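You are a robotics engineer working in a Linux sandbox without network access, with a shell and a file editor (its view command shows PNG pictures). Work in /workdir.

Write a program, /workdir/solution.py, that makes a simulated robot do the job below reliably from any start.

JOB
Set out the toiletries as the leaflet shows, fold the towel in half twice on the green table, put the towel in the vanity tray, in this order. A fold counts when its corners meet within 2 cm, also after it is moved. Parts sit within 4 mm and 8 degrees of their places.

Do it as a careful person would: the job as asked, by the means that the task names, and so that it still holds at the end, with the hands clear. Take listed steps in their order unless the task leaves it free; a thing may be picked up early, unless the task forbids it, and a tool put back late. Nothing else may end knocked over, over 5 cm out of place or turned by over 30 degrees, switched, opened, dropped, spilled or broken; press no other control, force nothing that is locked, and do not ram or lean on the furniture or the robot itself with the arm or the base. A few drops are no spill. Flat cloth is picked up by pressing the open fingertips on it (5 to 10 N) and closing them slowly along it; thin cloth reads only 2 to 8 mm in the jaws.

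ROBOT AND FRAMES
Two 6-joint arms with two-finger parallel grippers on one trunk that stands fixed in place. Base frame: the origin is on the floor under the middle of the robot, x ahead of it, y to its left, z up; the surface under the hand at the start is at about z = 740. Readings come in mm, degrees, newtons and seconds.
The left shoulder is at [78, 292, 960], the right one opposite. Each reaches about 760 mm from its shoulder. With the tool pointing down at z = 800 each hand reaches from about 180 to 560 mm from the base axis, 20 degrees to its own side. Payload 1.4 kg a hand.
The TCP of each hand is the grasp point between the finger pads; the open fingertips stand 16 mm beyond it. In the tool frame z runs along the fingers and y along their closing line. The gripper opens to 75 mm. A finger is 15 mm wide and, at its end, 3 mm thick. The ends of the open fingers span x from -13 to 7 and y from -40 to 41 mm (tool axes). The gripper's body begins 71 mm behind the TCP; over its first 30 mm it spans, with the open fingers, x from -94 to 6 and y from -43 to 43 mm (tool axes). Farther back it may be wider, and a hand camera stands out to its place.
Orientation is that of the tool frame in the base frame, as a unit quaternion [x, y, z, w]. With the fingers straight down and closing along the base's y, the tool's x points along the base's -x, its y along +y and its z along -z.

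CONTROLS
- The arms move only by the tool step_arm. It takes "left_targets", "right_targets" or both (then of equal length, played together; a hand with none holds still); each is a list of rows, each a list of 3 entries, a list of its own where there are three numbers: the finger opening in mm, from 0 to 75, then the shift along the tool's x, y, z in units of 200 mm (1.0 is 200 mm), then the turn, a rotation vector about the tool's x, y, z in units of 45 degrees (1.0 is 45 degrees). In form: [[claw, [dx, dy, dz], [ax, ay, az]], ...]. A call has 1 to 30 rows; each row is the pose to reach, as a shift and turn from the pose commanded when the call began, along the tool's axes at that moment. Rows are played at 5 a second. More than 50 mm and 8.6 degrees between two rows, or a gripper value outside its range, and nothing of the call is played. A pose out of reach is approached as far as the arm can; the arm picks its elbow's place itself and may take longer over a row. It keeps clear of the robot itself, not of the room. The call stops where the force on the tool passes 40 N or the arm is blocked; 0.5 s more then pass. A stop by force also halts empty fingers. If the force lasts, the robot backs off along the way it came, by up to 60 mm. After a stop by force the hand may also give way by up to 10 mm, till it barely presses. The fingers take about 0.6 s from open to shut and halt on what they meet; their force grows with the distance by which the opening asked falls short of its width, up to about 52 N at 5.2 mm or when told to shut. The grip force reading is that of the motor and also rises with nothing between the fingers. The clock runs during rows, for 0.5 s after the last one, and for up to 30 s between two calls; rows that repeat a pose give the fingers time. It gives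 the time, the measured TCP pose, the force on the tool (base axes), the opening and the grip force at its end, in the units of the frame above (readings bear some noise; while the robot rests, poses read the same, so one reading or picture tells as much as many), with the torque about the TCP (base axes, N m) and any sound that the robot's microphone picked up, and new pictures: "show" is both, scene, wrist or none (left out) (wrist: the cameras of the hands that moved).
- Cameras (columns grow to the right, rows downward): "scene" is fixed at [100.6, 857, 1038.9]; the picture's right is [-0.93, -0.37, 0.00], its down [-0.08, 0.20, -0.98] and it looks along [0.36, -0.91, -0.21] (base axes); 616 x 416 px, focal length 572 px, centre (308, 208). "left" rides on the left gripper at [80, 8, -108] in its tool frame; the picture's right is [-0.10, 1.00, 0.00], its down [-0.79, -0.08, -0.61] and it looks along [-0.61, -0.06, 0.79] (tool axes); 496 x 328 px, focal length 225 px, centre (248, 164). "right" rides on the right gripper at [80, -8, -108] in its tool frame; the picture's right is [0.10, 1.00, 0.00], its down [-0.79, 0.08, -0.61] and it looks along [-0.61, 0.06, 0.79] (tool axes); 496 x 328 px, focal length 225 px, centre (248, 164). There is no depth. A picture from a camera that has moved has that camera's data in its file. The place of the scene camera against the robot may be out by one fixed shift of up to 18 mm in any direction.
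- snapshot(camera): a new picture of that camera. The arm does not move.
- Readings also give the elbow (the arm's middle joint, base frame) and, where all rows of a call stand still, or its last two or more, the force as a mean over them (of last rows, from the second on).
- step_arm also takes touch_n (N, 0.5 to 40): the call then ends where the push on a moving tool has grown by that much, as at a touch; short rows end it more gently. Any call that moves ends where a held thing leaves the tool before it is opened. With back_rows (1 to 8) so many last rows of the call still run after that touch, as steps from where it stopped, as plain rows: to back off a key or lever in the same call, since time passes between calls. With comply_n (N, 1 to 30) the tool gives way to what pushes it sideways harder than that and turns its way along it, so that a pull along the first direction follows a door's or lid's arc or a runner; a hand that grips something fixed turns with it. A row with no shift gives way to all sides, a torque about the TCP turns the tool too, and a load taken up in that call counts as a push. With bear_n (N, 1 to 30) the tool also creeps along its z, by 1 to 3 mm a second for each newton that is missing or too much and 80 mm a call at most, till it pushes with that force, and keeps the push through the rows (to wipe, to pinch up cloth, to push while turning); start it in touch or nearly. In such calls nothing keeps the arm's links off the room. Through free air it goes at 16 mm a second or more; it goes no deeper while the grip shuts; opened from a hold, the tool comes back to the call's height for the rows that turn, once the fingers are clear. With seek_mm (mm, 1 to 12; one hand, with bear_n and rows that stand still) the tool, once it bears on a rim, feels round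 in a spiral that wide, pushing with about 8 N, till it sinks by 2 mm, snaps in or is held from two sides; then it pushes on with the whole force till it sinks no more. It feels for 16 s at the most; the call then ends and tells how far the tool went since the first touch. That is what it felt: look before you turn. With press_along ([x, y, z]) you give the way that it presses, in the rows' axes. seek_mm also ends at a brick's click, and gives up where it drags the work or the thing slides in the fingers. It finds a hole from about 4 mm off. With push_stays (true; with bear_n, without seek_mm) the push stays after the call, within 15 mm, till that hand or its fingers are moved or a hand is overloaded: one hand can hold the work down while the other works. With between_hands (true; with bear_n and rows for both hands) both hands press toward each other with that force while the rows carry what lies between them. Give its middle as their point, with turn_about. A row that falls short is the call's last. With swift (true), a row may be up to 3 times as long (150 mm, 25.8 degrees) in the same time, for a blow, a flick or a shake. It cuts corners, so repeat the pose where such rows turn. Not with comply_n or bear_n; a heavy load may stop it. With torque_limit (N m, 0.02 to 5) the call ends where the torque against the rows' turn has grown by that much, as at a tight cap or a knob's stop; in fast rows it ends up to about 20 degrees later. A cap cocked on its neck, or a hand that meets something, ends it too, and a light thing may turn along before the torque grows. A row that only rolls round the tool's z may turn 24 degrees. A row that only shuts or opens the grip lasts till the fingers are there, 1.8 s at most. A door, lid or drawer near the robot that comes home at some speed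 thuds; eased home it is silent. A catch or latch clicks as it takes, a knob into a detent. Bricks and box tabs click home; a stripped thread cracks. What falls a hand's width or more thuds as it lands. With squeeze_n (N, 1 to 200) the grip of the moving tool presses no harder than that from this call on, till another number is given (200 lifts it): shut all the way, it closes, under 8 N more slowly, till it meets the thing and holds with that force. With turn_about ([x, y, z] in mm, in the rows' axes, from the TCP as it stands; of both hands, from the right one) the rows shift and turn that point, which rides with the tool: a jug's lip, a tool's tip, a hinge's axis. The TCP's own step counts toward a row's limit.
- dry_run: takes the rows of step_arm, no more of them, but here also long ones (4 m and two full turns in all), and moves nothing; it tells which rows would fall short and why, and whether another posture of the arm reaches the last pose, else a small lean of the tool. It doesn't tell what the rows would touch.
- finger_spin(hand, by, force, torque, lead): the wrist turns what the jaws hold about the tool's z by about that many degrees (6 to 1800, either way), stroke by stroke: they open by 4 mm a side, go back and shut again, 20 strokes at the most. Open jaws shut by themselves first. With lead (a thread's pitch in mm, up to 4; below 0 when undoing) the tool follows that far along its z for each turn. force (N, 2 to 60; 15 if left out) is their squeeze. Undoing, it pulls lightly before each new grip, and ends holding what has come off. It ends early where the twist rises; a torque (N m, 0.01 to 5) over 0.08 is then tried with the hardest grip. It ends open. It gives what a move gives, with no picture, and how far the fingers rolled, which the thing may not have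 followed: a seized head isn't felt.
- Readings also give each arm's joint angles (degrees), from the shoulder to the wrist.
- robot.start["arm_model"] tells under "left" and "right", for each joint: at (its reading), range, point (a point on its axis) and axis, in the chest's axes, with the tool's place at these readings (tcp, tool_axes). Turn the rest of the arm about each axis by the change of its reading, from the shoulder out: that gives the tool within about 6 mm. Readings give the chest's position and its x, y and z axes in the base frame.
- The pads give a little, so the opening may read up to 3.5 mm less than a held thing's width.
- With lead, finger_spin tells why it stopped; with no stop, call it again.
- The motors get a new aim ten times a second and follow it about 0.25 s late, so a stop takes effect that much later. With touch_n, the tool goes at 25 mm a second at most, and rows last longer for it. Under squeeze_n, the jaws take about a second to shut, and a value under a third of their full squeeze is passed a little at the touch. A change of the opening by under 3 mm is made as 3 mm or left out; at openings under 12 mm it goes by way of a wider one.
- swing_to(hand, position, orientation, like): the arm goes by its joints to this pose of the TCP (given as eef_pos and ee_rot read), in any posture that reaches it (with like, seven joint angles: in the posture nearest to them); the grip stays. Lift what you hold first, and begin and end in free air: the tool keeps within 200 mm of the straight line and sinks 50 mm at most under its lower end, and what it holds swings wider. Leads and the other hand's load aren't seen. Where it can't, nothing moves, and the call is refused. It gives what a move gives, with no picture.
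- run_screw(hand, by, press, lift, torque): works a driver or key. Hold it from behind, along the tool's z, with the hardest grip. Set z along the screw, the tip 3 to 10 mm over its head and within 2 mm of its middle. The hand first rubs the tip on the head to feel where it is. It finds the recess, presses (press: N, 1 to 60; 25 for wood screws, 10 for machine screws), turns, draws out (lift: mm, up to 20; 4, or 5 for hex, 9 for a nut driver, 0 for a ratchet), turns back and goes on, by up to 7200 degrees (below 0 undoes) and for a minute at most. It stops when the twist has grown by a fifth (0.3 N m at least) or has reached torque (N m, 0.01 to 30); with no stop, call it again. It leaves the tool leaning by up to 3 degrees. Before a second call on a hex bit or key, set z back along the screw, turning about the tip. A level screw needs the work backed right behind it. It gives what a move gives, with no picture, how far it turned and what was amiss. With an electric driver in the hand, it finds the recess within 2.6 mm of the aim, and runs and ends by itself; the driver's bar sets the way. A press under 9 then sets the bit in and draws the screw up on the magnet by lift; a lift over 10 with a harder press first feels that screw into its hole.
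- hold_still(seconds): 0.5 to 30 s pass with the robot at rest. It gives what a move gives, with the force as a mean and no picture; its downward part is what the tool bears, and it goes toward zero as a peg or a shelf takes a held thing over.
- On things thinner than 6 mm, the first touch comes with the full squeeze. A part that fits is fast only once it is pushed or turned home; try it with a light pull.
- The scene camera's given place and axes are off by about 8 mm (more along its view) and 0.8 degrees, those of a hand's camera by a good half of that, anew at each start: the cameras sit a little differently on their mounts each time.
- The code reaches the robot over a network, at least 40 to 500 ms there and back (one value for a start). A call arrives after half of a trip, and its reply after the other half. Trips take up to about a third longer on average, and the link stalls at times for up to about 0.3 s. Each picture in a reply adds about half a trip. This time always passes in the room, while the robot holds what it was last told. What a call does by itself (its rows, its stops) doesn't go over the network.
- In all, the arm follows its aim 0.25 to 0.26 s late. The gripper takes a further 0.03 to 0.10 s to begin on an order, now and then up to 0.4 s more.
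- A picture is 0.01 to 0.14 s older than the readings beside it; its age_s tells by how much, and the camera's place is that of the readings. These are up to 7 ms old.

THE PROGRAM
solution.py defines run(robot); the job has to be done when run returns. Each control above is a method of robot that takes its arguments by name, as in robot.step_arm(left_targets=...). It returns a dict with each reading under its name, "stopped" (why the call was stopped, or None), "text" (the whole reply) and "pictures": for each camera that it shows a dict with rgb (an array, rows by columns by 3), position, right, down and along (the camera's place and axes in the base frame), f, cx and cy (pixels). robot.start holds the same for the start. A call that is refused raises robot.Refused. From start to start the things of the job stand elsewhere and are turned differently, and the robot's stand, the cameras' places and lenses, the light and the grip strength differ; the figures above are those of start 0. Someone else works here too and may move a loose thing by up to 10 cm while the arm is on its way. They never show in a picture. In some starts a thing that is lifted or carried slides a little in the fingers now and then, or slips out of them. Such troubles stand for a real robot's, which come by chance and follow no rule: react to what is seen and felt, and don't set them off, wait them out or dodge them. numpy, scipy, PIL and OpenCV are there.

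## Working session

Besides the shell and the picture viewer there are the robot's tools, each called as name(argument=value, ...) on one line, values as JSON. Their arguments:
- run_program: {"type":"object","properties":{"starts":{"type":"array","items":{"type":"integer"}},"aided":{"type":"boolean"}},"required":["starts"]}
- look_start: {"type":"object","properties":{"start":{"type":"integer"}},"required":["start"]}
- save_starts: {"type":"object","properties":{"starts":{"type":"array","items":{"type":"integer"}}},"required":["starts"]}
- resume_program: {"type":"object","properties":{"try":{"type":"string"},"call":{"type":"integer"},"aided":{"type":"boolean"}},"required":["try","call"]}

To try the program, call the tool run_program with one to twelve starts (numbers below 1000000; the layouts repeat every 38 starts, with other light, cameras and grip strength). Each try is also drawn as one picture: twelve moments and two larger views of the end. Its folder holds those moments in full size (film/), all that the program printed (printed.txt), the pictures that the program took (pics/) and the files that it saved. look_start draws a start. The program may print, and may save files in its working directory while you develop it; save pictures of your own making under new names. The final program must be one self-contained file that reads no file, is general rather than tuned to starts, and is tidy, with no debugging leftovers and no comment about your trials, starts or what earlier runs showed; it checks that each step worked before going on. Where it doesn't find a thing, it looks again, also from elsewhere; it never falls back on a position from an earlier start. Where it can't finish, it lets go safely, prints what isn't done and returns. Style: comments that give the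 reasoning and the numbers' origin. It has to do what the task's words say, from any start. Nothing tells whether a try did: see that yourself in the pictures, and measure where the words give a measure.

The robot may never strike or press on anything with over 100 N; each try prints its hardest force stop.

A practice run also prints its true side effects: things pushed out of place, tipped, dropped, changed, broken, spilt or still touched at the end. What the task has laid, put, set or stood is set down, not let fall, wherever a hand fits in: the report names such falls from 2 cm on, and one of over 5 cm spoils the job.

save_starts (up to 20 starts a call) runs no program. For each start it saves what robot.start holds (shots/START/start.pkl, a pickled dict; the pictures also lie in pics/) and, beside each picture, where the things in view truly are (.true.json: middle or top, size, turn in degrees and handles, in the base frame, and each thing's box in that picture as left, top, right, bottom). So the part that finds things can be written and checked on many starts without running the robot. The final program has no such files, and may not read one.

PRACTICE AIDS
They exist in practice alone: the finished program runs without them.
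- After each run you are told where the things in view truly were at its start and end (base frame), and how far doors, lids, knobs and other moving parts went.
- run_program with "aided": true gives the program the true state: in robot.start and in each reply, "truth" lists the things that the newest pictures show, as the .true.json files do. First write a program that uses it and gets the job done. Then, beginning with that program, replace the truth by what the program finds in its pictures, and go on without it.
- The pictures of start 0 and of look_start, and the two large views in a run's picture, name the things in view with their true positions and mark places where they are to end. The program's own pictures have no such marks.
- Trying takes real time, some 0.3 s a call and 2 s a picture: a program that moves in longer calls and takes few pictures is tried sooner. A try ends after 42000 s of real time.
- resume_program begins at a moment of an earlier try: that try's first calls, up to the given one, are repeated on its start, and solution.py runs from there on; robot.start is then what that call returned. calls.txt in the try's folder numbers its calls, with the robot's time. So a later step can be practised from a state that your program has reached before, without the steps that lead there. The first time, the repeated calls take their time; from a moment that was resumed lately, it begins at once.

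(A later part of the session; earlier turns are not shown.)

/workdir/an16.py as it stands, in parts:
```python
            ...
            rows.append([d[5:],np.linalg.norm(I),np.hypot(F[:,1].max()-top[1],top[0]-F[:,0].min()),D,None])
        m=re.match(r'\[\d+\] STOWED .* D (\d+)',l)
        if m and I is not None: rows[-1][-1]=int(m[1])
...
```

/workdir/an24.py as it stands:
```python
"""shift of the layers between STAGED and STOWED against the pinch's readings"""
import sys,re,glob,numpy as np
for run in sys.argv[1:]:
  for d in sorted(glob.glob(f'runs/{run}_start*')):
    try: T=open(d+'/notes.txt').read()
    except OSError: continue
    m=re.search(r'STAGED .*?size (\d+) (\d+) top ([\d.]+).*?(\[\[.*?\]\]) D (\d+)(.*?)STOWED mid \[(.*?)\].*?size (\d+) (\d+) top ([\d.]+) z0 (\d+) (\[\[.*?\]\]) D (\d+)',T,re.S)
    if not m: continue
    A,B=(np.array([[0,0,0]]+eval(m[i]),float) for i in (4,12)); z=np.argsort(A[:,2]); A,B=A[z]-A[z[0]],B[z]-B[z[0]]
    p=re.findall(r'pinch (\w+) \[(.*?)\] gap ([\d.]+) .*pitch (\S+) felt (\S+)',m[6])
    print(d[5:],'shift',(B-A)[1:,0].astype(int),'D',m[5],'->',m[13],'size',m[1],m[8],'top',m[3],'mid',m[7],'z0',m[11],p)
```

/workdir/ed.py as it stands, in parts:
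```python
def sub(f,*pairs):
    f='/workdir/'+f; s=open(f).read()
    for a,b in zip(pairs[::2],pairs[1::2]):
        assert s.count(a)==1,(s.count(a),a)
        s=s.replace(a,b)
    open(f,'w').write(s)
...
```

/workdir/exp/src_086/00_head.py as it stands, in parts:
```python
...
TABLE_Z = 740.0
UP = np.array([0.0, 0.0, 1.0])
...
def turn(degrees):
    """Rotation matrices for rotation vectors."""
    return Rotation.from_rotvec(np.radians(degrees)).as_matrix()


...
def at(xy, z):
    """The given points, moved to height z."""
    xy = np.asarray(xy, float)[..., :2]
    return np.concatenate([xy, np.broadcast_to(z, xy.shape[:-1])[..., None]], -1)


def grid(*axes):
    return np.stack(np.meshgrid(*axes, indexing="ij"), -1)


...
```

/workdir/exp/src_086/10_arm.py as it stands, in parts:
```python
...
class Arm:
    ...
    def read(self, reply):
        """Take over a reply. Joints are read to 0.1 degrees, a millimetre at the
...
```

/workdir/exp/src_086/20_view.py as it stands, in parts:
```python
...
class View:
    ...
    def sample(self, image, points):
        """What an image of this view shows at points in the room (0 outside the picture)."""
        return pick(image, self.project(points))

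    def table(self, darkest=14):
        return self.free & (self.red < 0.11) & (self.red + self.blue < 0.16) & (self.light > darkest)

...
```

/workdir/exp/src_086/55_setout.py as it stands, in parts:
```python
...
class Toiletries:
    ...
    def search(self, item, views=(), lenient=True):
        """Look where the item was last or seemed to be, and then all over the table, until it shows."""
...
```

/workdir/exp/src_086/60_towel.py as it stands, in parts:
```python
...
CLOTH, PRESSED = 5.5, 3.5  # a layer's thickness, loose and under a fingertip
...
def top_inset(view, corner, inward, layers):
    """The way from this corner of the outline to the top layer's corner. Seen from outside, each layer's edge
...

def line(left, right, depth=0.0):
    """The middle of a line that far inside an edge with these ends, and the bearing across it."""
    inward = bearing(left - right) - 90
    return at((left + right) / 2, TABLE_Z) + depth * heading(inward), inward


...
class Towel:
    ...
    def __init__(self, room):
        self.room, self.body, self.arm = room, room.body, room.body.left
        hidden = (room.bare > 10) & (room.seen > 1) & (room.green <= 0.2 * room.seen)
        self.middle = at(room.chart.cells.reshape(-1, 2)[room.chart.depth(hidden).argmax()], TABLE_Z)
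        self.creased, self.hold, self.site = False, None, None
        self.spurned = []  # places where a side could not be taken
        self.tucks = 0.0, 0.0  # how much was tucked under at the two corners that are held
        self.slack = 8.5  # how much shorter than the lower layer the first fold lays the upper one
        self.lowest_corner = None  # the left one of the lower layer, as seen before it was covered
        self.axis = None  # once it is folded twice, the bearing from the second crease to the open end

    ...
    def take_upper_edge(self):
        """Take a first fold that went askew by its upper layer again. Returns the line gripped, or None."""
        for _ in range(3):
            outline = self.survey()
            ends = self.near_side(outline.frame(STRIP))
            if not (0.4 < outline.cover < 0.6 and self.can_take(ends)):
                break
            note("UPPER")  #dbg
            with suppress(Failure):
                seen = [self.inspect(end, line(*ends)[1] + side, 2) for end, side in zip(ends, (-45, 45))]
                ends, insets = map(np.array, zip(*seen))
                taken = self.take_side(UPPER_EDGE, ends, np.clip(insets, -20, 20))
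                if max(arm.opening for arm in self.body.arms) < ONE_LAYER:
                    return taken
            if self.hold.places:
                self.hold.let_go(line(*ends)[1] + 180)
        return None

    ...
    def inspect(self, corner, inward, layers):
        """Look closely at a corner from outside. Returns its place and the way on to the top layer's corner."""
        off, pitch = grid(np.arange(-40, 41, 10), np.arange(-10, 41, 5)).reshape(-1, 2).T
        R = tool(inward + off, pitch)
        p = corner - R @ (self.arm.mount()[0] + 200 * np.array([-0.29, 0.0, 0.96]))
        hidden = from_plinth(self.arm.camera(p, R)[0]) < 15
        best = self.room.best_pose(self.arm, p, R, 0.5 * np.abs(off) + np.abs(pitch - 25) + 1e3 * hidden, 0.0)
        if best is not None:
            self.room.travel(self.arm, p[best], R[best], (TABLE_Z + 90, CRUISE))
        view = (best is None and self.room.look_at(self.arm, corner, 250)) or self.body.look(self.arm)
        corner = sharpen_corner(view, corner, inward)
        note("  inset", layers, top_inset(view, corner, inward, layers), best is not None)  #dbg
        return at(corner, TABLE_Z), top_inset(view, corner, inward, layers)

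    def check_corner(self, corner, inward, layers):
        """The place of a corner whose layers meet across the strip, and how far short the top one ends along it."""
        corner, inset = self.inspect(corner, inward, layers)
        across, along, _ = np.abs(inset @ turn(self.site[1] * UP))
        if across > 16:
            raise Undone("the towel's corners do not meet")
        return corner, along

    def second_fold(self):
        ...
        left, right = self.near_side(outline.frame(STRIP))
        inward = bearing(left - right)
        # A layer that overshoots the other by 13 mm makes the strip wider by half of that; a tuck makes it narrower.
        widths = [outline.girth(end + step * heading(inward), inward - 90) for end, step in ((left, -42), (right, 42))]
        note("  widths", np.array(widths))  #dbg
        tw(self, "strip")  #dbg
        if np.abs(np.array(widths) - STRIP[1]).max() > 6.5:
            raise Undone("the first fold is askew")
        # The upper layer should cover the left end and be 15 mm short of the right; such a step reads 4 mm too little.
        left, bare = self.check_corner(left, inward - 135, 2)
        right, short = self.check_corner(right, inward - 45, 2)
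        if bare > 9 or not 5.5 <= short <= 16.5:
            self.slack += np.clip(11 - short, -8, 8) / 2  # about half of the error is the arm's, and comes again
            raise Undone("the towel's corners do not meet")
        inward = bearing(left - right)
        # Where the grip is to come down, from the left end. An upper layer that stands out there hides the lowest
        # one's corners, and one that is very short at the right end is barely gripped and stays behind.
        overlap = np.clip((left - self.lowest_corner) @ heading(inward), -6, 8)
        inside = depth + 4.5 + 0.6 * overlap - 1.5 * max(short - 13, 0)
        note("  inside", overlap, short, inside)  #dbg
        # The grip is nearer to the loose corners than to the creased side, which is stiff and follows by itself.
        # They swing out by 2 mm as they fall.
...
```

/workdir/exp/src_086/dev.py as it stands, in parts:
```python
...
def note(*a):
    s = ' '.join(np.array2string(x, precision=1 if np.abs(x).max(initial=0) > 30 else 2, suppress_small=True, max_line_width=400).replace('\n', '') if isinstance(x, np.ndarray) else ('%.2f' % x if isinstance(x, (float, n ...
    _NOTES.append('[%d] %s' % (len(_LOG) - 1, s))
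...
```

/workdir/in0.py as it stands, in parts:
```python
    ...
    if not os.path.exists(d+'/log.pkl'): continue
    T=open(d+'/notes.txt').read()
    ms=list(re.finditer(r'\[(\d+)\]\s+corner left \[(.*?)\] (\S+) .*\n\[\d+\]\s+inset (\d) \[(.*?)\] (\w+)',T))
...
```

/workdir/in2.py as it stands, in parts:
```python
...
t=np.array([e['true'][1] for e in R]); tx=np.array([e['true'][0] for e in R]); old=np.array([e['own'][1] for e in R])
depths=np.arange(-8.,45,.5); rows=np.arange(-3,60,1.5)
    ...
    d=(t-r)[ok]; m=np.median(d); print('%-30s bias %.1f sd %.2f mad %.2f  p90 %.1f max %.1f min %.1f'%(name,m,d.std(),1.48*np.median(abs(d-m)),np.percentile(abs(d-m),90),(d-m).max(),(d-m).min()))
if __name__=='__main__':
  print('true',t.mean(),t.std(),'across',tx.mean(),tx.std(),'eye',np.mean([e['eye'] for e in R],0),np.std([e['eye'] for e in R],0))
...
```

```bash
cd /workdir && cat > in3.py <<'E'
from in2 import *
from scipy.optimize import least_squares
def trace(e):
    """dark line from the far rows to the corner, by dynamic programming"""
    s=ndimage.gaussian_filter(e['L'],(1.,2.5),(0,2))*(depths>e['edge'][14:].min()+3)
    acc=s[-1].copy(); back=[]
    for row in s[-2::-1]:
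        c=np.array([np.roll(acc,k)-0.0004*k*k for k in range(-3,4)]); back.append(c.argmax(0)-3); acc=c.max(0)+row
    i=acc.argmax(); path=[i]
    for b in back[::-1]: i=(i-b[i])%len(depths); path.append(i)
    return depths[path]
P=np.array([trace(e) for e in R]); E=np.array([e['edge'] for e in R]); z=np.array([e['z'][1] for e in R]); eye=np.array([e['eye'] for e in R])
band=lambda A,lo,hi:np.median(A[:,(rows>=lo)&(rows<=hi)],1)
ok=old<22
def fit(name,y,*F):
    X=np.c_[np.ones(len(y)),np.array(F).T]
    c=least_squares(lambda c:(X@c-y)[ok],np.zeros(X.shape[1]),loss='soft_l1',f_scale=2).x; d=(y-X@c)[ok]
    print('%-24s'%name,np.round(c,2).tolist(),'sd %.2f mad %.2f max %.1f min %.1f'%(d.std(),1.48*np.median(abs(d)),d.max(),d.min())); return X@c
near=band(P,-3,6)-band(E,6,15); mid=band(P,24,52)-band(E,24,52); gap=np.hypot(t,tx)
if __name__=='__main__':
    fit('old',t,old); fit('near',t,near); fit('near,mid',t,near,mid); fit('near,old',t,near,old); fit('near,z',t,near,z)
    fit('parts',t,band(P,-3,6),band(E,6,15),band(P,9,21),band(P,24,52),band(E,24,52))
    fit('gap old',gap,old); g=fit('gap near',gap,near); fit('gap near mid',gap,near,mid)
    rec=np.array([e['d']>='072' for e in R])
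    print('recent',rec.sum(),t[rec].mean(),t[rec].std())
    for name,r,lo,his in (('old',old,5.5,(16.5,14.5,12.5,11.5)),('near',g,10,(20,19,18,17))):
        for hi in his:
            k=rec&(r>=lo)&(r<=hi)&(old<=16.5); print(name,hi,'accepted',k.sum(),'over 20',(gap[k]>20).sum(),'over 19',(gap[k]>19).sum(),'under 10',(t[k]<10).sum())
    # outcome against the first fold's gap
    rowsF=[]
    for e,tt,nn,oo in zip(R,t,near,old):
        T=open('runs/'+e['d']+'/notes.txt').read(); part=T[T.index('[%d]   inset'%e['k']):].split('] FOLD1')[0]
        m=re.search(r'FOLD2 .* D \[(\d+)\]',part); s=re.search(r'STOWED .* D (\d+)',part)
        if m and e['d']>='072': rowsF.append((tt,nn,oo,int(m[1]),int(s[1]) if s else np.nan))
    F=np.array(rowsF)
    for lo,hi in ((0,10.5),(10.5,12.5),(12.5,14.5),(14.5,16.5),(16.5,19),(19,22),(22,40)):
        k=(F[:,0]>=lo)&(F[:,0]<hi); print(lo,hi,k.sum(),np.nanmean(F[k],0),np.nanstd(F[k],0)[3:],np.nanmax(F[k],0)[3:])
E
python3 in3.py
```

```text
153
old                      [5.38, 0.81] sd 2.59 mad 2.45 max 5.9 min -10.6
near                     [5.32, 0.76] sd 2.03 mad 1.72 max 7.6 min -10.0
near,mid                 [5.27, 0.7, 0.09] sd 1.99 mad 1.66 max 4.4 min -9.7
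near,old                 [5.07, 0.65, 0.13] sd 1.95 mad 1.67 max 6.4 min -8.4
near,z                   [6.27, 0.76, -0.1] sd 2.02 mad 1.51 max 7.8 min -10.2
parts                    [4.89, 0.74, -0.86, -0.05, 0.11, 0.09] sd 2.00 mad 1.70 max 4.4 min -9.6
gap old                  [5.65, 0.82] sd 2.48 mad 2.44 max 8.4 min -6.2
gap near                 [5.92, 0.75] sd 2.17 mad 1.56 max 6.9 min -10.0
gap near mid             [5.73, 0.67, 0.13] sd 2.14 mad 1.66 max 7.2 min -9.5
recent 102 15.98428247874491 4.485486219275388
old 16.5 accepted 69 over 20 4 over 19 8 under 10 3
old 14.5 accepted 60 over 20 3 over 19 5 under 10 2
old 12.5 accepted 45 over 20 0 over 19 1 under 10 2
old 11.5 accepted 37 over 20 0 over 19 0 under 10 1
near 20 accepted 72 over 20 4 over 19 8 under 10 4
near 19 accepted 69 over 20 3 over 19 7 under 10 4
near 18 accepted 65 over 20 1 over 19 3 under 10 4
near 17 accepted 58 over 20 0 over 19 0 under 10 4
0 10.5 3 [ 9.   6.2  6.1 16.3 15.3] [0.5 2.4] [17. 17.]
10.5 12.5 16 [11.5  9.2  8.2 16.2 14.3] [2.7 2.4] [23. 20.]
12.5 14.5 17 [13.6 11.3 10.8 14.4 12.4] [2.6 1.6] [18. 15.]
14.5 16.5 20 [15.4 12.3 11.6 14.4 12.6] [3.9 3. ] [25. 21.]
16.5 19 9 [17.5 14.3 12.8 13.  12.6] [4.5 4.4] [25. 22.]
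19 22 14 [20.3 18.2 16.2 12.4 12.2] [2.8 3. ] [17. 18.]
22 40 5 [25.3 25.9 20.2 12.8 16.8] [3.4 4.1] [16. 21.]
```

```bash
cd /workdir && cat > in4.py <<'E'
from in3 import *
import itertools
for (lo,hi),sig,mode in itertools.product(((-3,6),(-1.5,7.5),(0,9),(0,12),(-3,12)),(2,3,4),('mean','med')):
    k=(rows>=lo)&(rows<=hi); r=[]
    for e in R:
        edge=np.median(e['edge'][(rows>=lo+7)&(rows<=hi+7)])
        if mode=='mean': s=ndimage.gaussian_filter1d(e['L'][k].mean(0),sig,order=2)*(depths>edge+3); r.append(depths[s.argmax()]-edge)
        else: s=ndimage.gaussian_filter(e['L'][k],(1.5,sig),(0,2))*(depths>edge+3); r.append(np.median(depths[s.argmax(1)])-edge)
    fit('%s %s %s %s'%(lo,hi,sig,mode),gap,np.array(r))
E
python3 in4.py; cat > an26.py <<'E'
"""what the first fold's right step depends on"""
import sys,re,glob,numpy as np
np.set_printoptions(linewidth=200,suppress=True,precision=2)
rows=[];names=[]
for run in sys.argv[1:]:
  for d in sorted(glob.glob(f'runs/{run}_start*')):
    try: T=open(d+'/notes.txt').read()
    except OSError: continue
    for n,m in enumerate(re.finditer(r'coming back (\[\[.*?\]\]) tips (\[\[.*?\]\]).*\n.*led left \[(.*?)\].*\n.*led right \[(.*?)\] \[(.*?)\].*\n.*down (\[\[.*?\]\]) tips (\[\[.*?\]\]).*\n.*FOLD1 (\[\[.*?\]\])',T)):
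        B,tb,Dn,td,F=(np.array(eval(m[i]),float) for i in (1,2,6,7,8))
        if len(tb)<2 or n: continue
        r=np.flatnonzero(B[:,1]<0); 
        if len(r)!=2: continue
        lo,up=r[np.argsort(B[r,2])]; l=np.flatnonzero(B[:,1]>0); llo,lup=l[np.argsort(B[l,2])]
        p=re.findall(r'pinch right \[(.*?)\] gap \S+ .*pitch (\S+)',T[:m.start()])[-1]
        led=np.array(m[4].split(),float); info=np.array(m[5].split(),float)
        rows.append((F[up,1]-F[lo,1],B[up,1]-tb[1,1],td[1,1]-Dn[lo,1]-led[1],led[1],info[1],float(p[1]),float(p[0].split()[1]),F[lup,1]-F[llo,1])); names.append(d[5:])
R=np.array(rows); N='gap flap aim led pitch pinchpitch pinchoff left'.split()
print(len(R),N); print(R.mean(0)); print(R.std(0)); print(np.corrcoef(R.T)[0])
for cols in ([1],[2],[3],[1,2,3],[3,4,5,6],[3,6],[4,5],[1,2,3,4,5,6,7]):
    X=np.c_[np.ones(len(R)),R[:,cols]]; c=np.linalg.lstsq(X,R[:,0],rcond=None)[0]; print([N[i] for i in cols],c,(R[:,0]-X@c).std().round(2))
E
python3 an26.py 072 073 074 075 076 077 085
```

```text
153
-3 6 2 mean              [6.18, 0.72] sd 3.20 mad 1.72 max 6.7 min -23.4
-3 6 2 med               [6.07, 0.72] sd 2.99 mad 1.72 max 6.8 min -18.0
-3 6 3 mean              [6.33, 0.72] sd 3.46 mad 1.69 max 6.6 min -23.1
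-3 6 3 med               [6.13, 0.73] sd 3.02 mad 1.73 max 6.6 min -19.0
-3 6 4 mean              [6.46, 0.72] sd 3.44 mad 1.74 max 6.4 min -23.0
-3 6 4 med               [6.16, 0.74] sd 2.93 mad 1.63 max 6.5 min -19.3
-1.5 7.5 2 mean          [6.31, 0.71] sd 3.17 mad 1.70 max 6.9 min -23.5
-1.5 7.5 2 med           [6.38, 0.7] sd 3.24 mad 1.79 max 7.0 min -23.2
-1.5 7.5 3 mean          [6.25, 0.73] sd 3.17 mad 1.67 max 6.8 min -24.0
-1.5 7.5 3 med           [6.34, 0.72] sd 3.19 mad 1.73 max 6.8 min -23.8
-1.5 7.5 4 mean          [6.36, 0.74] sd 3.13 mad 1.65 max 6.7 min -23.5
-1.5 7.5 4 med           [6.45, 0.73] sd 3.17 mad 1.73 max 6.7 min -23.3
0 9 2 mean               [6.52, 0.71] sd 3.23 mad 1.73 max 7.1 min -23.4
0 9 2 med                [6.52, 0.7] sd 3.21 mad 1.74 max 7.1 min -23.3
0 9 3 mean               [6.5, 0.72] sd 3.22 mad 1.79 max 7.0 min -23.9
0 9 3 med                [6.59, 0.71] sd 3.21 mad 1.68 max 7.0 min -23.6
0 9 4 mean               [6.7, 0.72] sd 3.24 mad 1.73 max 6.8 min -23.7
0 9 4 med                [6.6, 0.73] sd 3.01 mad 1.69 max 6.9 min -19.5
0 12 2 mean              [6.53, 0.72] sd 2.99 mad 1.68 max 7.3 min -24.0
0 12 2 med               [6.51, 0.72] sd 2.98 mad 1.84 max 7.4 min -23.8
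0 12 3 mean              [6.6, 0.73] sd 3.00 mad 1.77 max 7.2 min -23.9
0 12 3 med               [6.66, 0.72] sd 2.96 mad 1.83 max 7.2 min -23.7
0 12 4 mean              [6.75, 0.73] sd 2.99 mad 1.88 max 7.0 min -23.7
0 12 4 med               [6.75, 0.73] sd 2.96 mad 1.89 max 7.1 min -23.6
-3 12 2 mean             [6.39, 0.73] sd 2.99 mad 1.70 max 7.4 min -24.1
-3 12 2 med              [6.35, 0.72] sd 3.18 mad 1.70 max 7.2 min -23.7
-3 12 3 mean             [6.4, 0.74] sd 2.97 mad 1.71 max 7.3 min -24.0
-3 12 3 med              [6.53, 0.72] sd 3.19 mad 1.80 max 7.0 min -23.5
-3 12 4 mean             [6.58, 0.74] sd 2.98 mad 1.89 max 7.2 min -23.8
-3 12 4 med              [6.66, 0.72] sd 3.17 mad 1.75 max 6.8 min -23.4
80 ['gap', 'flap', 'aim', 'led', 'pitch', 'pinchpitch', 'pinchoff', 'left']
[ 16.29 -22.95  42.67   0.48  19.19  18.62   1.77   2.9 ]
[ 4.37  3.28  2.75  1.31 15.74 15.71  3.51  4.29]
[ 1.   -0.02  0.2   0.13 -0.23 -0.27 -0.36 -0.16]
['flap'] [15.78 -0.02] 4.37
['aim'] [2.69 0.32] 4.28
['led'] [16.09  0.42] 4.33
['flap', 'aim', 'led'] [ 3.88 -0.01  0.28  0.25] 4.27
['led', 'pitch', 'pinchpitch', 'pinchoff'] [18.13  0.84  0.46 -0.55 -0.46] 3.65
['led', 'pinchoff'] [16.84  0.62 -0.48] 4.0
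['pitch', 'pinchpitch'] [17.25  0.64 -0.72] 4.05
['flap', 'aim', 'led', 'pitch', 'pinchpitch', 'pinchoff', 'left'] [ 9.14 -0.07  0.18  0.69  0.4  -0.49 -0.45 -0.05] 3.61
```

```bash
cd /workdir && python3 an24.py 05? 06? 07? 08? | python3 -c "
import sys,re,numpy as np
R=[]
for l in sys.stdin:
    m=re.search(r'shift \[(.*?)\].*\(\'\w+\', \'(.*?)\', \'(.*?)\'',l)
    if m: R.append((float(m[3]),*map(int,m[1].split()),l.split()[0]))
R.sort(); print(len(R)); [print(r) for r in R[-10:]]
A=np.array([r[:4] for r in R if r[4]>'063']); print(np.corrcoef(A.T)[0],A.mean(0),A.std(0)); [print(r) for r in sorted(R,key=lambda r:r[3])[:8]]
"; cat > in5.py <<'E'
from in3 import *
k=(rows>=0)&(rows<=12); r=[]
for e in R:
    edge=np.median(e['edge'][(rows>=7)&(rows<=19)])
    s=ndimage.gaussian_filter1d(e['L'][k].mean(0),2,order=2)*(depths>edge+3); r.append(depths[s.argmax()]-edge)
r=np.array(r)
for hi in (30,17,16,15,14):
    k=(r<=hi)&(old>=5.5)&(old<=16.5); print(hi,'accepted',k.sum(),'of',len(k),'over 20',(gap[k]>20).sum(),'over 19',(gap[k]>19).sum(),'max %.1f'%gap[k].max(),'under 10',(t[k]<10).sum())
k=(r<=15)&(old>=5.5)&(old<=16.5)&(gap>18.5); print(np.c_[t,tx,r,old][k])
E
python3 in5.py; cat ed.py
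```

```text
125
(8.8, -2, -1, 0, '076_start1099')
(8.8, -1, -2, 0, '077_start1121')
(8.8, -1, -1, -1, '085_start1220')
(8.8, 0, -4, -2, '069_start1028')
(8.9, -3, -7, -5, '074_start1080')
(8.9, -2, -3, -4, '069_start1013')
(8.9, 1, 1, 3, '069_start1060')
(9.0, -4, -7, -10, '077_start1100')
(9.0, -3, -4, -4, '075_start1086')
(9.6, 1, -3, -3, '075_start1083')
[ 1.         -0.02044702 -0.04556002  0.05404149] [ 8.252 -1.952 -4.008 -3.296] [0.40111844 2.25514878 2.12224786 2.6291413 ]
(8.1, -4, -6, -10, '072_start1053')
(8.5, -3, -2, -10, '075_start1088')
(9.0, -4, -7, -10, '077_start1100')
(7.6, -5, -9, -8, '074_start1069')
(7.6, 2, -2, -8, '070_start1029')
(7.8, -1, -2, -8, '069_start1015')
(8.2, -4, -7, -7, '073_start1064')
(8.5, -4, -7, -7, '074_start1065')
153
30 accepted 111 of 153 over 20 6 over 19 12 max 21.6 under 10 13
17 accepted 104 of 153 over 20 3 over 19 8 max 21.6 under 10 13
16 accepted 101 of 153 over 20 2 over 19 6 max 21.0 under 10 13
15 accepted 99 of 153 over 20 2 over 19 5 max 21.0 under 10 13
14 accepted 93 of 153 over 20 1 over 19 4 max 21.0 under 10 13
[[ 16.2 -10.7   7.7   6.5]
 [ 21.   -1.5  13.4  13.5]
 [ 19.9  -2.1  13.3  12. ]
 [ 20.7  -3.4  14.6  13.8]
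 [ 19.9  -1.7  13.7  13. ]]
def sub(f,*pairs):
    f='/workdir/'+f; s=open(f).read()
    for a,b in zip(pairs[::2],pairs[1::2]):
        assert s.count(a)==1,(s.count(a),a)
        s=s.replace(a,b)
    open(f,'w').write(s)
def between(f,a,b,new):
    f='/workdir/'+f; s=open(f).read(); assert s.count(a)==1,(s.count(a),a); i=s.index(a); j=s.index(b,i) if b else len(s)
    open(f,'w').write(s[:i]+new+s[j:])
```

```bash
cd /workdir && python3 - <<'E'
from ed import *
sub('src/60_towel.py',
'''def line(left, right, depth=0.0):''',
'''def corner_gap(view, corner, inward):
    """How far apart the two corners at the strip's right end are. The upper layer's edge is a dark line that slants,
    so only its last 12 mm are read. A slack corner also stands higher, which overstates the longer gaps."""
    depths = np.arange(-8, 45, 0.5)
    points = corner + at(grid(np.arange(0, 19, 1.5), depths), 0.0) @ turn((45 - inward) * UP)
    lower = depths[0] + 0.5 * np.median(view.sample(view.table(4), at(points[5:], TABLE_Z + CLOTH / 2)) @ (depths < 10))
    light = view.sample(np.log(cv2.GaussianBlur(view.light, (0, 0), 0.8) + 10), at(points[:9], TABLE_Z + 2 * CLOTH + 2))
    upper = depths[(ndimage.gaussian_filter1d(light.mean(0), 2, order=2) * (depths > lower + 3)).argmax()]
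    return 6.5 + 0.72 * (upper - lower)


def line(left, right, depth=0.0):''',
'self.slack = 8.5 ','self.slack = 7.0 ',
'''seen = [self.inspect(end, line(*ends)[1] + side, 2) for''','''seen = [self.inspect(end, line(*ends)[1] + side, 2)[:2] for''',
'''Returns its place and the way on to the top layer's corner."""''','''Returns its place, the way on to the top layer's, and the view."""''',
'''        return at(corner, TABLE_Z), top_inset(view, corner, inward, layers)
''','''        return at(corner, TABLE_Z), top_inset(view, corner, inward, layers), view
''',
'''        """The place of a corner whose layers meet across the strip, and how far short the top one ends along it."""
        corner, inset = self.inspect''','''        """Make sure that a corner's layers meet across the strip. Returns its place, how far short the top layer
        ends along the strip, and the view."""
        corner, inset, view = self.inspect''',
'return corner, along\n','return corner, along, view\n',
'''        # The upper layer should cover the left end and be 15 mm short of the right; such a step reads 4 mm too little.
        left, bare = self.check_corner(left, inward - 135, 2)
        right, short = self.check_corner(right, inward - 45, 2)
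        if bare > 9 or not 5.5 <= short <= 16.5:
            self.slack += np.clip(11 - short, -8, 8) / 2  # about half of the error is the arm's, and comes again
''','''        # The upper layer should cover the left end, and be short of the right one by 14 mm at the corner and by 10
        # farther along the edge. The corners must meet within 20 mm, and the readings are good to about 2.5.
        left, bare, _ = self.check_corner(left, inward - 135, 2)
        right, short, view = self.check_corner(right, inward - 45, 2)
        gap = corner_gap(view, right, inward - 45)
        note("  gap", gap, short, self.slack)  #dbg
        if bare > 9 or gap > 17 or not 5.5 <= short <= 16.5:
            # About half of the error is the arm's, and comes again.
            self.slack += np.clip(np.mean([14 - gap, 10 - short]), -8, 8) / 2
''')
E
cat > in6.py <<'E'
from in3 import *
for off in (0,-3,3):
    g=np.array([corner_gap(e['view'],e['corner'],e['inward']+off) for e in R]); d=(gap-g)[ok]
    k=(g<=17)&(old>=5.5)&(old<=16.5); print(off,'median %.1f mad %.2f'%(np.median(d),1.48*np.median(abs(d))),'accepted',k.sum(),'over 20',(gap[k]>20).sum(),'over 19',(gap[k]>19).sum())
E
python3 in6.py; python3 build.py; awk 'length>120 && !/#dbg/' src/[0-9]*.py; python3 -c "print([(s,s%38) for s in range(1240,1256)], [s for s in range(1240,1400) if s%38 in (19,34)])"
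```

```text
153
0 median 0.2 mad 1.87 accepted 97 over 20 2 over 19 5
-3 median 0.4 mad 1.72 accepted 99 over 20 2 over 19 5
3 median 0.0 mad 1.78 accepted 93 over 20 1 over 19 4
[(1240, 24), (1241, 25), (1242, 26), (1243, 27), (1244, 28), (1245, 29), (1246, 30), (1247, 31), (1248, 32), (1249, 33), (1250, 34), (1251, 35), (1252, 36), (1253, 37), (1254, 0), (1255, 1)] [1250, 1273, 1288, 1311, 1326, 1349, 1364, 1387]
```

run_program(starts=[1212,1235,1240,1241,1242,1243,1244,1245,1246,1247,1250,1273], aided=true)

```text
start 1212: the program ran to its end; ended at 1065 s after 665 calls; force stops 0; side effects: none; picture: runs/096_start1212/film.png
truly, at the start (base frame, mm): lotion bottle middle [498.0, 31.0, 779.0], turned -170.0 degrees; mouthwash bottle middle [346.0, 171.0, 779.0], turned -61.0 degrees; bath gel bottle middle [416.0, 131.0, 779.0], turned 146.0 degrees; dental kit middle [448.0, 84.0, 785.0], turned 20.0 degrees; wrapped soap middle [630.0, -22.0, 750.0], turned -7.0 degrees; towel middle [227.0, 544.0, 760.0], its own corners [[207.0, 569.0, 743.0], [317.0, 527.0, 743.0], [287.0, 434.0, 745.0], [108.0, 564.0, 743.0]], 31% lying open; green table top [431.0, 530.0, 740.0], turned -45.0 degrees; vanity tray middle [562.0, 244.0, 752.0], turned -45.0 degrees; leaflet middle [693.0, 540.0, 873.0], turned -50.0 degrees
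truly, at the end (base frame, mm): lotion bottle middle [714.0, 248.0, 787.0], turned 149.0 degrees; mouthwash bottle middle [679.0, 214.0, 787.0], turned -8.0 degrees; bath gel bottle middle [643.0, 177.0, 787.0], turned -173.0 degrees; dental kit middle [608.0, 143.0, 793.0], turned 135.0 degrees; wrapped soap middle [566.0, 100.0, 768.0], turned 41.0 degrees; towel middle [513.0, 243.0, 759.0], its own corners [[404.0, 272.0, 758.0], [407.0, 266.0, 774.0], [401.0, 279.0, 773.0], [401.0, 269.0, 765.0]], 26% lying open; green table top [431.0, 530.0, 740.0], turned -45.0 degrees; vanity tray top [538.0, 268.0, 746.0], turned -45.0 degrees

start 1235: the program ran to its end; ended at 882 s after 538 calls; force stops 0; side effects: none; picture: runs/096_start1235/film.png
truly, at the start (base frame, mm): lotion bottle middle [235.0, 246.0, 779.0], turned -159.0 degrees; mouthwash bottle middle [397.0, 119.0, 779.0], turned -100.0 degrees; bath gel bottle middle [389.0, 295.0, 779.0], turned -135.0 degrees; dental kit middle [433.0, 67.0, 785.0], turned -46.0 degrees; wrapped soap middle [536.0, -25.0, 750.0], turned -45.0 degrees; towel middle [313.0, 524.0, 761.0], its own corners [[291.0, 548.0, 743.0], [411.0, 520.0, 744.0], [382.0, 442.0, 765.0], [192.0, 518.0, 743.0]], 29% lying open; green table top [467.0, 495.0, 740.0], turned -45.0 degrees; vanity tray top [573.0, 233.0, 746.0], turned -45.0 degrees; leaflet middle [669.0, 507.0, 873.0], turned -48.0 degrees
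truly, at the end (base frame, mm): lotion bottle middle [749.0, 213.0, 787.0], turned -149.0 degrees; mouthwash bottle middle [713.0, 178.0, 787.0], turned -70.0 degrees; bath gel bottle middle [677.0, 142.0, 787.0], turned -130.0 degrees; dental kit middle [642.0, 107.0, 793.0], turned -44.0 degrees; wrapped soap middle [601.0, 65.0, 768.0], turned -10.0 degrees; towel middle [557.0, 200.0, 760.0], its own corners [[445.0, 223.0, 749.0], [450.0, 223.0, 770.0], [442.0, 232.0, 760.0], [444.0, 221.0, 755.0]], 24% lying open; green table top [467.0, 495.0, 740.0], turned -45.0 degrees; vanity tray top [573.0, 233.0, 746.0], turned -45.0 degrees; leaflet middle [669.0, 507.0, 873.0], turned -48.0 degrees

start 1240: the program ran to its end; ended at 812 s after 474 calls; force stops 0; side effects: none; picture: runs/096_start1240/film.png
truly, at the start (base frame, mm): lotion bottle middle [374.0, 115.0, 779.0], turned -24.0 degrees; mouthwash bottle middle [302.0, 210.0, 779.0], turned 65.0 degrees; bath gel bottle middle [290.0, -28.0, 779.0], turned -127.0 degrees; dental kit middle [269.0, -82.0, 785.0], turned 88.0 degrees; wrapped soap middle [295.0, -299.0, 750.0], turned -167.0 degrees; towel middle [425.0, 376.0, 762.0], its own corners [[419.0, 413.0, 743.0], [514.0, 333.0, 744.0], [456.0, 277.0, 770.0], [318.0, 435.0, 743.0]], 29% lying open; green table top [580.0, 220.0, 740.0], turned -90.0 degrees; vanity tray top [470.0, -41.0, 746.0], turned -90.0 degrees; vanity tray middle [470.0, -75.0, 752.0], turned -90.0 degrees
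truly, at the end (base frame, mm): lotion bottle middle [581.0, -178.0, 787.0], turned -67.0 degrees; mouthwash bottle middle [531.0, -178.0, 787.0], turned 14.0 degrees; bath gel bottle middle [480.0, -179.0, 787.0], turned -154.0 degrees; dental kit middle [431.0, -179.0, 793.0], turned 90.0 degrees; wrapped soap middle [370.0, -179.0, 768.0], turned -112.0 degrees; towel middle [428.0, -46.0, 759.0], its own corners [[355.0, 41.0, 749.0], [354.0, 35.0, 768.0], [355.0, 47.0, 761.0], [356.0, 43.0, 755.0]], 26% lying open; green table top [580.0, 220.0, 740.0], turned -90.0 degrees; vanity tray top [470.0, -41.0, 746.0], turned -90.0 degrees; vanity tray middle [470.0, -75.0, 752.0], turned -90.0 degrees

start 1241: the program ran to its end; ended at 817 s after 469 calls; force stops 0; side effects: none; picture: runs/096_start1241/film.png
truly, at the start (base frame, mm): lotion bottle middle [414.0, 38.0, 779.0], turned 131.0 degrees; mouthwash bottle middle [493.0, -456.0, 779.0], turned -11.0 degrees; bath gel bottle middle [328.0, -167.0, 779.0], turned -65.0 degrees; dental kit middle [344.0, -353.0, 785.0], turned -90.0 degrees; wrapped soap middle [348.0, -498.0, 750.0], turned 59.0 degrees; towel middle [490.0, 155.0, 762.0], its own corners [[499.0, 188.0, 743.0], [491.0, 34.0, 743.0], [488.0, 47.0, 752.0], [420.0, 258.0, 743.0]], 31% lying open; green table top [630.0, 20.0, 740.0], turned -90.0 degrees; vanity tray top [520.0, -241.0, 746.0], turned -90.0 degrees; vanity tray middle [520.0, -275.0, 752.0], turned -90.0 degrees
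truly, at the end (base frame, mm): lotion bottle middle [630.0, -378.0, 787.0], turned 77.0 degrees; mouthwash bottle middle [581.0, -379.0, 787.0], turned -1.0 degrees; bath gel bottle middle [531.0, -378.0, 787.0], turned -89.0 degrees; dental kit middle [479.0, -379.0, 793.0], turned -90.0 degrees; wrapped soap middle [420.0, -379.0, 768.0], turned 88.0 degrees; towel middle [486.0, -243.0, 759.0], its own corners [[423.0, -147.0, 753.0], [424.0, -152.0, 772.0], [433.0, -141.0, 767.0], [424.0, -148.0, 758.0]], 26% lying open; green table top [630.0, 20.0, 740.0], turned -90.0 degrees; vanity tray top [520.0, -241.0, 746.0], turned -90.0 degrees; vanity tray middle [520.0, -275.0, 752.0], turned -90.0 degrees

start 1242: the program ran to its end; ended at 1483 s after 805 calls; force stops 0; side effects: none; picture: runs/096_start1242/film.png
truly, at the start (base frame, mm): lotion bottle middle [380.0, -43.0, 779.0], turned -157.0 degrees; mouthwash bottle middle [368.0, -458.0, 779.0], turned -52.0 degrees; bath gel bottle middle [427.0, 29.0, 779.0], turned 111.0 degrees; dental kit middle [266.0, -412.0, 785.0], turned 105.0 degrees; wrapped soap middle [279.0, -288.0, 750.0], turned -2.0 degrees; towel middle [427.0, 111.0, 764.0], its own corners [[442.0, 132.0, 743.0], [488.0, 38.0, 743.0], [413.0, -4.0, 799.0], [351.0, 206.0, 743.0]], 29% lying open; green table top [580.0, 20.0, 740.0], turned -90.0 degrees; vanity tray top [470.0, -241.0, 746.0], turned -90.0 degrees; vanity tray middle [470.0, -275.0, 752.0], turned -90.0 degrees
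truly, at the end (base frame, mm): lotion bottle middle [579.0, -379.0, 787.0], turned 143.0 degrees; mouthwash bottle middle [530.0, -378.0, 787.0], turned -24.0 degrees; bath gel bottle middle [480.0, -378.0, 787.0], turned 48.0 degrees; dental kit middle [430.0, -379.0, 793.0], turned 89.0 degrees; wrapped soap middle [369.0, -379.0, 768.0], turned -71.0 degrees; towel middle [431.0, -246.0, 759.0], its own corners [[364.0, -155.0, 749.0], [367.0, -153.0, 769.0], [369.0, -144.0, 765.0], [367.0, -149.0, 754.0]], 26% lying open; green table top [580.0, 20.0, 740.0], turned -90.0 degrees; vanity tray top [470.0, -241.0, 746.0], turned -90.0 degrees; vanity tray middle [470.0, -275.0, 752.0], turned -90.0 degrees

start 1243: the program ran to its end; ended at 1270 s after 664 calls; force stops 0; side effects: none; picture: runs/096_start1243/film.png
truly, at the start (base frame, mm): lotion bottle middle [306.0, 49.0, 779.0], turned 71.0 degrees; mouthwash bottle middle [393.0, 148.0, 779.0], turned -16.0 degrees; bath gel bottle middle [375.0, 214.0, 779.0], turned 80.0 degrees; dental kit middle [314.0, -73.0, 785.0], turned -21.0 degrees; wrapped soap middle [325.0, -300.0, 750.0], turned -52.0 degrees; towel middle [502.0, 281.0, 761.0], its own corners [[509.0, 315.0, 743.0], [551.0, 198.0, 744.0], [473.0, 180.0, 775.0], [433.0, 384.0, 743.0]], 30% lying open; green table top [630.0, 170.0, 740.0], turned -90.0 degrees; vanity tray top [520.0, -91.0, 746.0], turned -90.0 degrees; vanity tray middle [520.0, -125.0, 752.0], turned -90.0 degrees
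truly, at the end (base frame, mm): lotion bottle middle [630.0, -228.0, 787.0], turned 4.0 degrees; mouthwash bottle middle [581.0, -228.0, 787.0], turned -60.0 degrees; bath gel bottle middle [531.0, -228.0, 787.0], turned 33.0 degrees; dental kit middle [481.0, -229.0, 793.0], turned -89.0 degrees; wrapped soap middle [420.0, -228.0, 768.0], turned -85.0 degrees; towel middle [483.0, -97.0, 759.0], its own corners [[417.0, -1.0, 749.0], [421.0, -9.0, 770.0], [422.0, 4.0, 763.0], [418.0, 0.0, 756.0]], 25% lying open; green table top [630.0, 170.0, 740.0], turned -90.0 degrees; vanity tray top [520.0, -91.0, 746.0], turned -90.0 degrees; vanity tray middle [520.0, -125.0, 752.0], turned -90.0 degrees

start 1244: the program ran to its end; ended at 762 s after 507 calls; force stops 0; side effects: none; picture: runs/096_start1244/film.png
truly, at the start (base frame, mm): lotion bottle middle [278.0, -42.0, 779.0], turned 67.0 degrees; mouthwash bottle middle [453.0, 66.0, 779.0], turned -37.0 degrees; bath gel bottle middle [244.0, 29.0, 779.0], turned -114.0 degrees; dental kit middle [283.0, -209.0, 785.0], turned -164.0 degrees; wrapped soap middle [369.0, -370.0, 750.0], turned -49.0 degrees; towel middle [380.0, 237.0, 763.0], its own corners [[365.0, 267.0, 743.0], [469.0, 214.0, 744.0], [427.0, 146.0, 771.0], [261.0, 271.0, 743.0]], 28% lying open; green table top [580.0, 120.0, 740.0], turned -90.0 degrees; vanity tray top [470.0, -141.0, 746.0], turned -90.0 degrees; vanity tray middle [470.0, -175.0, 752.0], turned -90.0 degrees
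truly, at the end (base frame, mm): lotion bottle middle [579.0, -278.0, 787.0], turned -6.0 degrees; mouthwash bottle middle [531.0, -279.0, 787.0], turned -76.0 degrees; bath gel bottle middle [479.0, -277.0, 787.0], turned -137.0 degrees; dental kit middle [430.0, -279.0, 793.0], turned 91.0 degrees; wrapped soap middle [370.0, -278.0, 768.0], turned -35.0 degrees; towel middle [430.0, -146.0, 759.0], its own corners [[362.0, -60.0, 749.0], [353.0, -62.0, 768.0], [356.0, -53.0, 761.0], [362.0, -57.0, 755.0]], 27% lying open; green table top [580.0, 120.0, 740.0], turned -90.0 degrees; vanity tray top [470.0, -141.0, 746.0], turned -90.0 degrees; vanity tray middle [470.0, -175.0, 752.0], turned -90.0 degrees

start 1245: the program ran to its end; ended at 1073 s after 670 calls; force stops 0; side effects: none; picture: runs/096_start1245/film.png
truly, at the start (base frame, mm): lotion bottle middle [370.0, 47.0, 779.0], turned 150.0 degrees; mouthwash bottle middle [390.0, -257.0, 779.0], turned 131.0 degrees; bath gel bottle middle [385.0, -203.0, 779.0], turned 78.0 degrees; dental kit middle [461.0, -386.0, 785.0], turned -49.0 degrees; wrapped soap middle [557.0, -380.0, 750.0], turned -123.0 degrees; towel middle [537.0, 222.0, 762.0], its own corners [[537.0, 257.0, 743.0], [613.0, 154.0, 743.0], [539.0, 118.0, 769.0], [440.0, 296.0, 743.0]], 29% lying open; green table top [680.0, 120.0, 740.0], turned -90.0 degrees; vanity tray top [570.0, -141.0, 746.0], turned -90.0 degrees; vanity tray middle [570.0, -175.0, 752.0], turned -90.0 degrees
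truly, at the end (base frame, mm): lotion bottle middle [680.0, -279.0, 787.0], turned 97.0 degrees; mouthwash bottle middle [630.0, -278.0, 787.0], turned 78.0 degrees; bath gel bottle middle [579.0, -279.0, 787.0], turned 62.0 degrees; dental kit middle [531.0, -279.0, 793.0], turned -90.0 degrees; wrapped soap middle [469.0, -279.0, 768.0], turned -110.0 degrees; towel middle [533.0, -149.0, 760.0], its own corners [[469.0, -53.0, 752.0], [467.0, -65.0, 771.0], [471.0, -52.0, 763.0], [468.0, -55.0, 758.0]], 25% lying open; green table top [680.0, 120.0, 740.0], turned -90.0 degrees; vanity tray top [570.0, -141.0, 746.0], turned -90.0 degrees; vanity tray middle [570.0, -175.0, 752.0], turned -90.0 degrees

start 1246: the program ran to its end; ended at 1698 s after 981 calls; force stops 0; side effects: none; picture: runs/096_start1246/film.png
truly, at the start (base frame, mm): lotion bottle middle [351.0, -329.0, 779.0], turned -90.0 degrees; mouthwash bottle middle [340.0, -242.0, 779.0], turned -90.0 degrees; bath gel bottle middle [340.0, -62.0, 779.0], turned -22.0 degrees; dental kit middle [351.0, -494.0, 785.0], turned -139.0 degrees; wrapped soap middle [293.0, -316.0, 750.0], turned 176.0 degrees; towel middle [494.0, 85.0, 762.0], its own corners [[490.0, 121.0, 743.0], [570.0, 25.0, 744.0], [504.0, -18.0, 777.0], [389.0, 159.0, 743.0]], 28% lying open; green table top [630.0, 20.0, 740.0], turned -90.0 degrees; vanity tray top [520.0, -241.0, 746.0], turned -90.0 degrees; vanity tray middle [520.0, -275.0, 752.0], turned -90.0 degrees
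truly, at the end (base frame, mm): lotion bottle middle [629.0, -379.0, 787.0], turned -72.0 degrees; mouthwash bottle middle [579.0, -378.0, 787.0], turned -144.0 degrees; bath gel bottle middle [531.0, -379.0, 787.0], turned -63.0 degrees; dental kit middle [481.0, -379.0, 793.0], turned -90.0 degrees; wrapped soap middle [419.0, -379.0, 768.0], turned -122.0 degrees; towel middle [482.0, -243.0, 759.0], its own corners [[422.0, -147.0, 751.0], [421.0, -150.0, 770.0], [423.0, -140.0, 768.0], [422.0, -146.0, 757.0]], 26% lying open; green table top [630.0, 20.0, 740.0], turned -90.0 degrees; vanity tray top [520.0, -241.0, 746.0], turned -90.0 degrees; vanity tray middle [520.0, -275.0, 752.0], turned -90.0 degrees

start 1247: the program ran to its end; ended at 972 s after 549 calls; force stops 0; side effects: none; picture: runs/096_start1247/film.png
truly, at the start (base frame, mm): lotion bottle middle [517.0, 27.0, 779.0], turned -21.0 degrees; mouthwash bottle middle [542.0, -401.0, 779.0], turned 62.0 degrees; bath gel bottle middle [430.0, 26.0, 779.0], turned -117.0 degrees; dental kit middle [383.0, -159.0, 785.0], turned 17.0 degrees; wrapped soap middle [356.0, -293.0, 750.0], turned 91.0 degrees; towel middle [517.0, 338.0, 760.0], its own corners [[536.0, 377.0, 743.0], [560.0, 254.0, 744.0], [473.0, 218.0, 743.0], [468.0, 454.0, 743.0]], 32% lying open; green table top [680.0, 120.0, 740.0], turned -90.0 degrees; vanity tray top [570.0, -141.0, 746.0], turned -90.0 degrees; vanity tray middle [570.0, -175.0, 752.0], turned -90.0 degrees
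truly, at the end (base frame, mm): lotion bottle middle [679.0, -278.0, 787.0], turned -63.0 degrees; mouthwash bottle middle [630.0, -278.0, 787.0], turned 68.0 degrees; bath gel bottle middle [581.0, -279.0, 787.0], turned -165.0 degrees; dental kit middle [531.0, -279.0, 793.0], turned -90.0 degrees; wrapped soap middle [469.0, -279.0, 768.0], turned 83.0 degrees; towel middle [529.0, -147.0, 759.0], its own corners [[462.0, -55.0, 749.0], [461.0, -60.0, 767.0], [469.0, -47.0, 760.0], [464.0, -53.0, 755.0]], 25% lying open; green table top [680.0, 120.0, 740.0], turned -90.0 degrees; vanity tray top [570.0, -141.0, 746.0], turned -90.0 degrees; vanity tray middle [570.0, -175.0, 752.0], turned -90.0 degrees

start 1250: the program ran to its end; ended at 1511 s after 909 calls; force stops 0; side effects: none; picture: runs/096_start1250/film.png
truly, at the start (base frame, mm): lotion bottle middle [498.0, 31.0, 779.0], turned -170.0 degrees; mouthwash bottle middle [346.0, 171.0, 779.0], turned -61.0 degrees; bath gel bottle middle [416.0, 131.0, 779.0], turned 146.0 degrees; dental kit middle [448.0, 84.0, 785.0], turned 20.0 degrees; wrapped soap middle [630.0, -22.0, 750.0], turned -7.0 degrees; towel middle [227.0, 544.0, 760.0], its own corners [[207.0, 569.0, 743.0], [317.0, 527.0, 743.0], [287.0, 434.0, 745.0], [108.0, 564.0, 743.0]], 31% lying open; green table top [431.0, 530.0, 740.0], turned -45.0 degrees; vanity tray top [538.0, 268.0, 746.0], turned -45.0 degrees; vanity tray middle [562.0, 244.0, 752.0], turned -45.0 degrees
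truly, at the end (base frame, mm): lotion bottle middle [714.0, 249.0, 787.0], turned 151.0 degrees; mouthwash bottle middle [679.0, 213.0, 787.0], turned -26.0 degrees; bath gel bottle middle [643.0, 179.0, 787.0], turned 167.0 degrees; dental kit middle [607.0, 142.0, 793.0], turned 134.0 degrees; wrapped soap middle [565.0, 99.0, 768.0], turned 43.0 degrees; towel middle [519.0, 242.0, 759.0], its own corners [[408.0, 264.0, 749.0], [411.0, 270.0, 770.0], [408.0, 282.0, 768.0], [408.0, 269.0, 754.0]], 26% lying open; green table top [431.0, 530.0, 740.0], turned -45.0 degrees; vanity tray top [538.0, 268.0, 746.0], turned -45.0 degrees

start 1273: the program ran to its end; ended at 2191 s after 1226 calls; force stops 0; side effects: none; picture: runs/096_start1273/film.png
truly, at the start (base frame, mm): lotion bottle middle [235.0, 246.0, 779.0], turned -159.0 degrees; mouthwash bottle middle [397.0, 119.0, 779.0], turned -100.0 degrees; bath gel bottle middle [389.0, 295.0, 779.0], turned -135.0 degrees; dental kit middle [433.0, 67.0, 785.0], turned -46.0 degrees; wrapped soap middle [536.0, -25.0, 750.0], turned -45.0 degrees; towel middle [313.0, 524.0, 761.0], its own corners [[291.0, 548.0, 743.0], [411.0, 520.0, 744.0], [382.0, 442.0, 765.0], [192.0, 518.0, 743.0]], 29% lying open; green table top [467.0, 495.0, 740.0], turned -45.0 degrees; vanity tray top [573.0, 233.0, 746.0], turned -45.0 degrees; vanity tray middle [598.0, 209.0, 752.0], turned -45.0 degrees
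truly, at the end (base frame, mm): lotion bottle middle [748.0, 212.0, 787.0], turned 145.0 degrees; mouthwash bottle middle [713.0, 177.0, 787.0], turned -77.0 degrees; bath gel bottle middle [677.0, 141.0, 787.0], turned -134.0 degrees; dental kit middle [642.0, 106.0, 793.0], turned -44.0 degrees; wrapped soap middle [600.0, 66.0, 768.0], turned -11.0 degrees; towel middle [553.0, 204.0, 759.0], its own corners [[445.0, 234.0, 749.0], [447.0, 228.0, 768.0], [437.0, 234.0, 765.0], [442.0, 234.0, 755.0]], 26% lying open; green table top [467.0, 495.0, 740.0], turned -45.0 degrees; vanity tray top [573.0, 232.0, 746.0], turned -45.0 degrees; leaflet middle [669.0, 507.0, 873.0], turned -48.0 degrees
```

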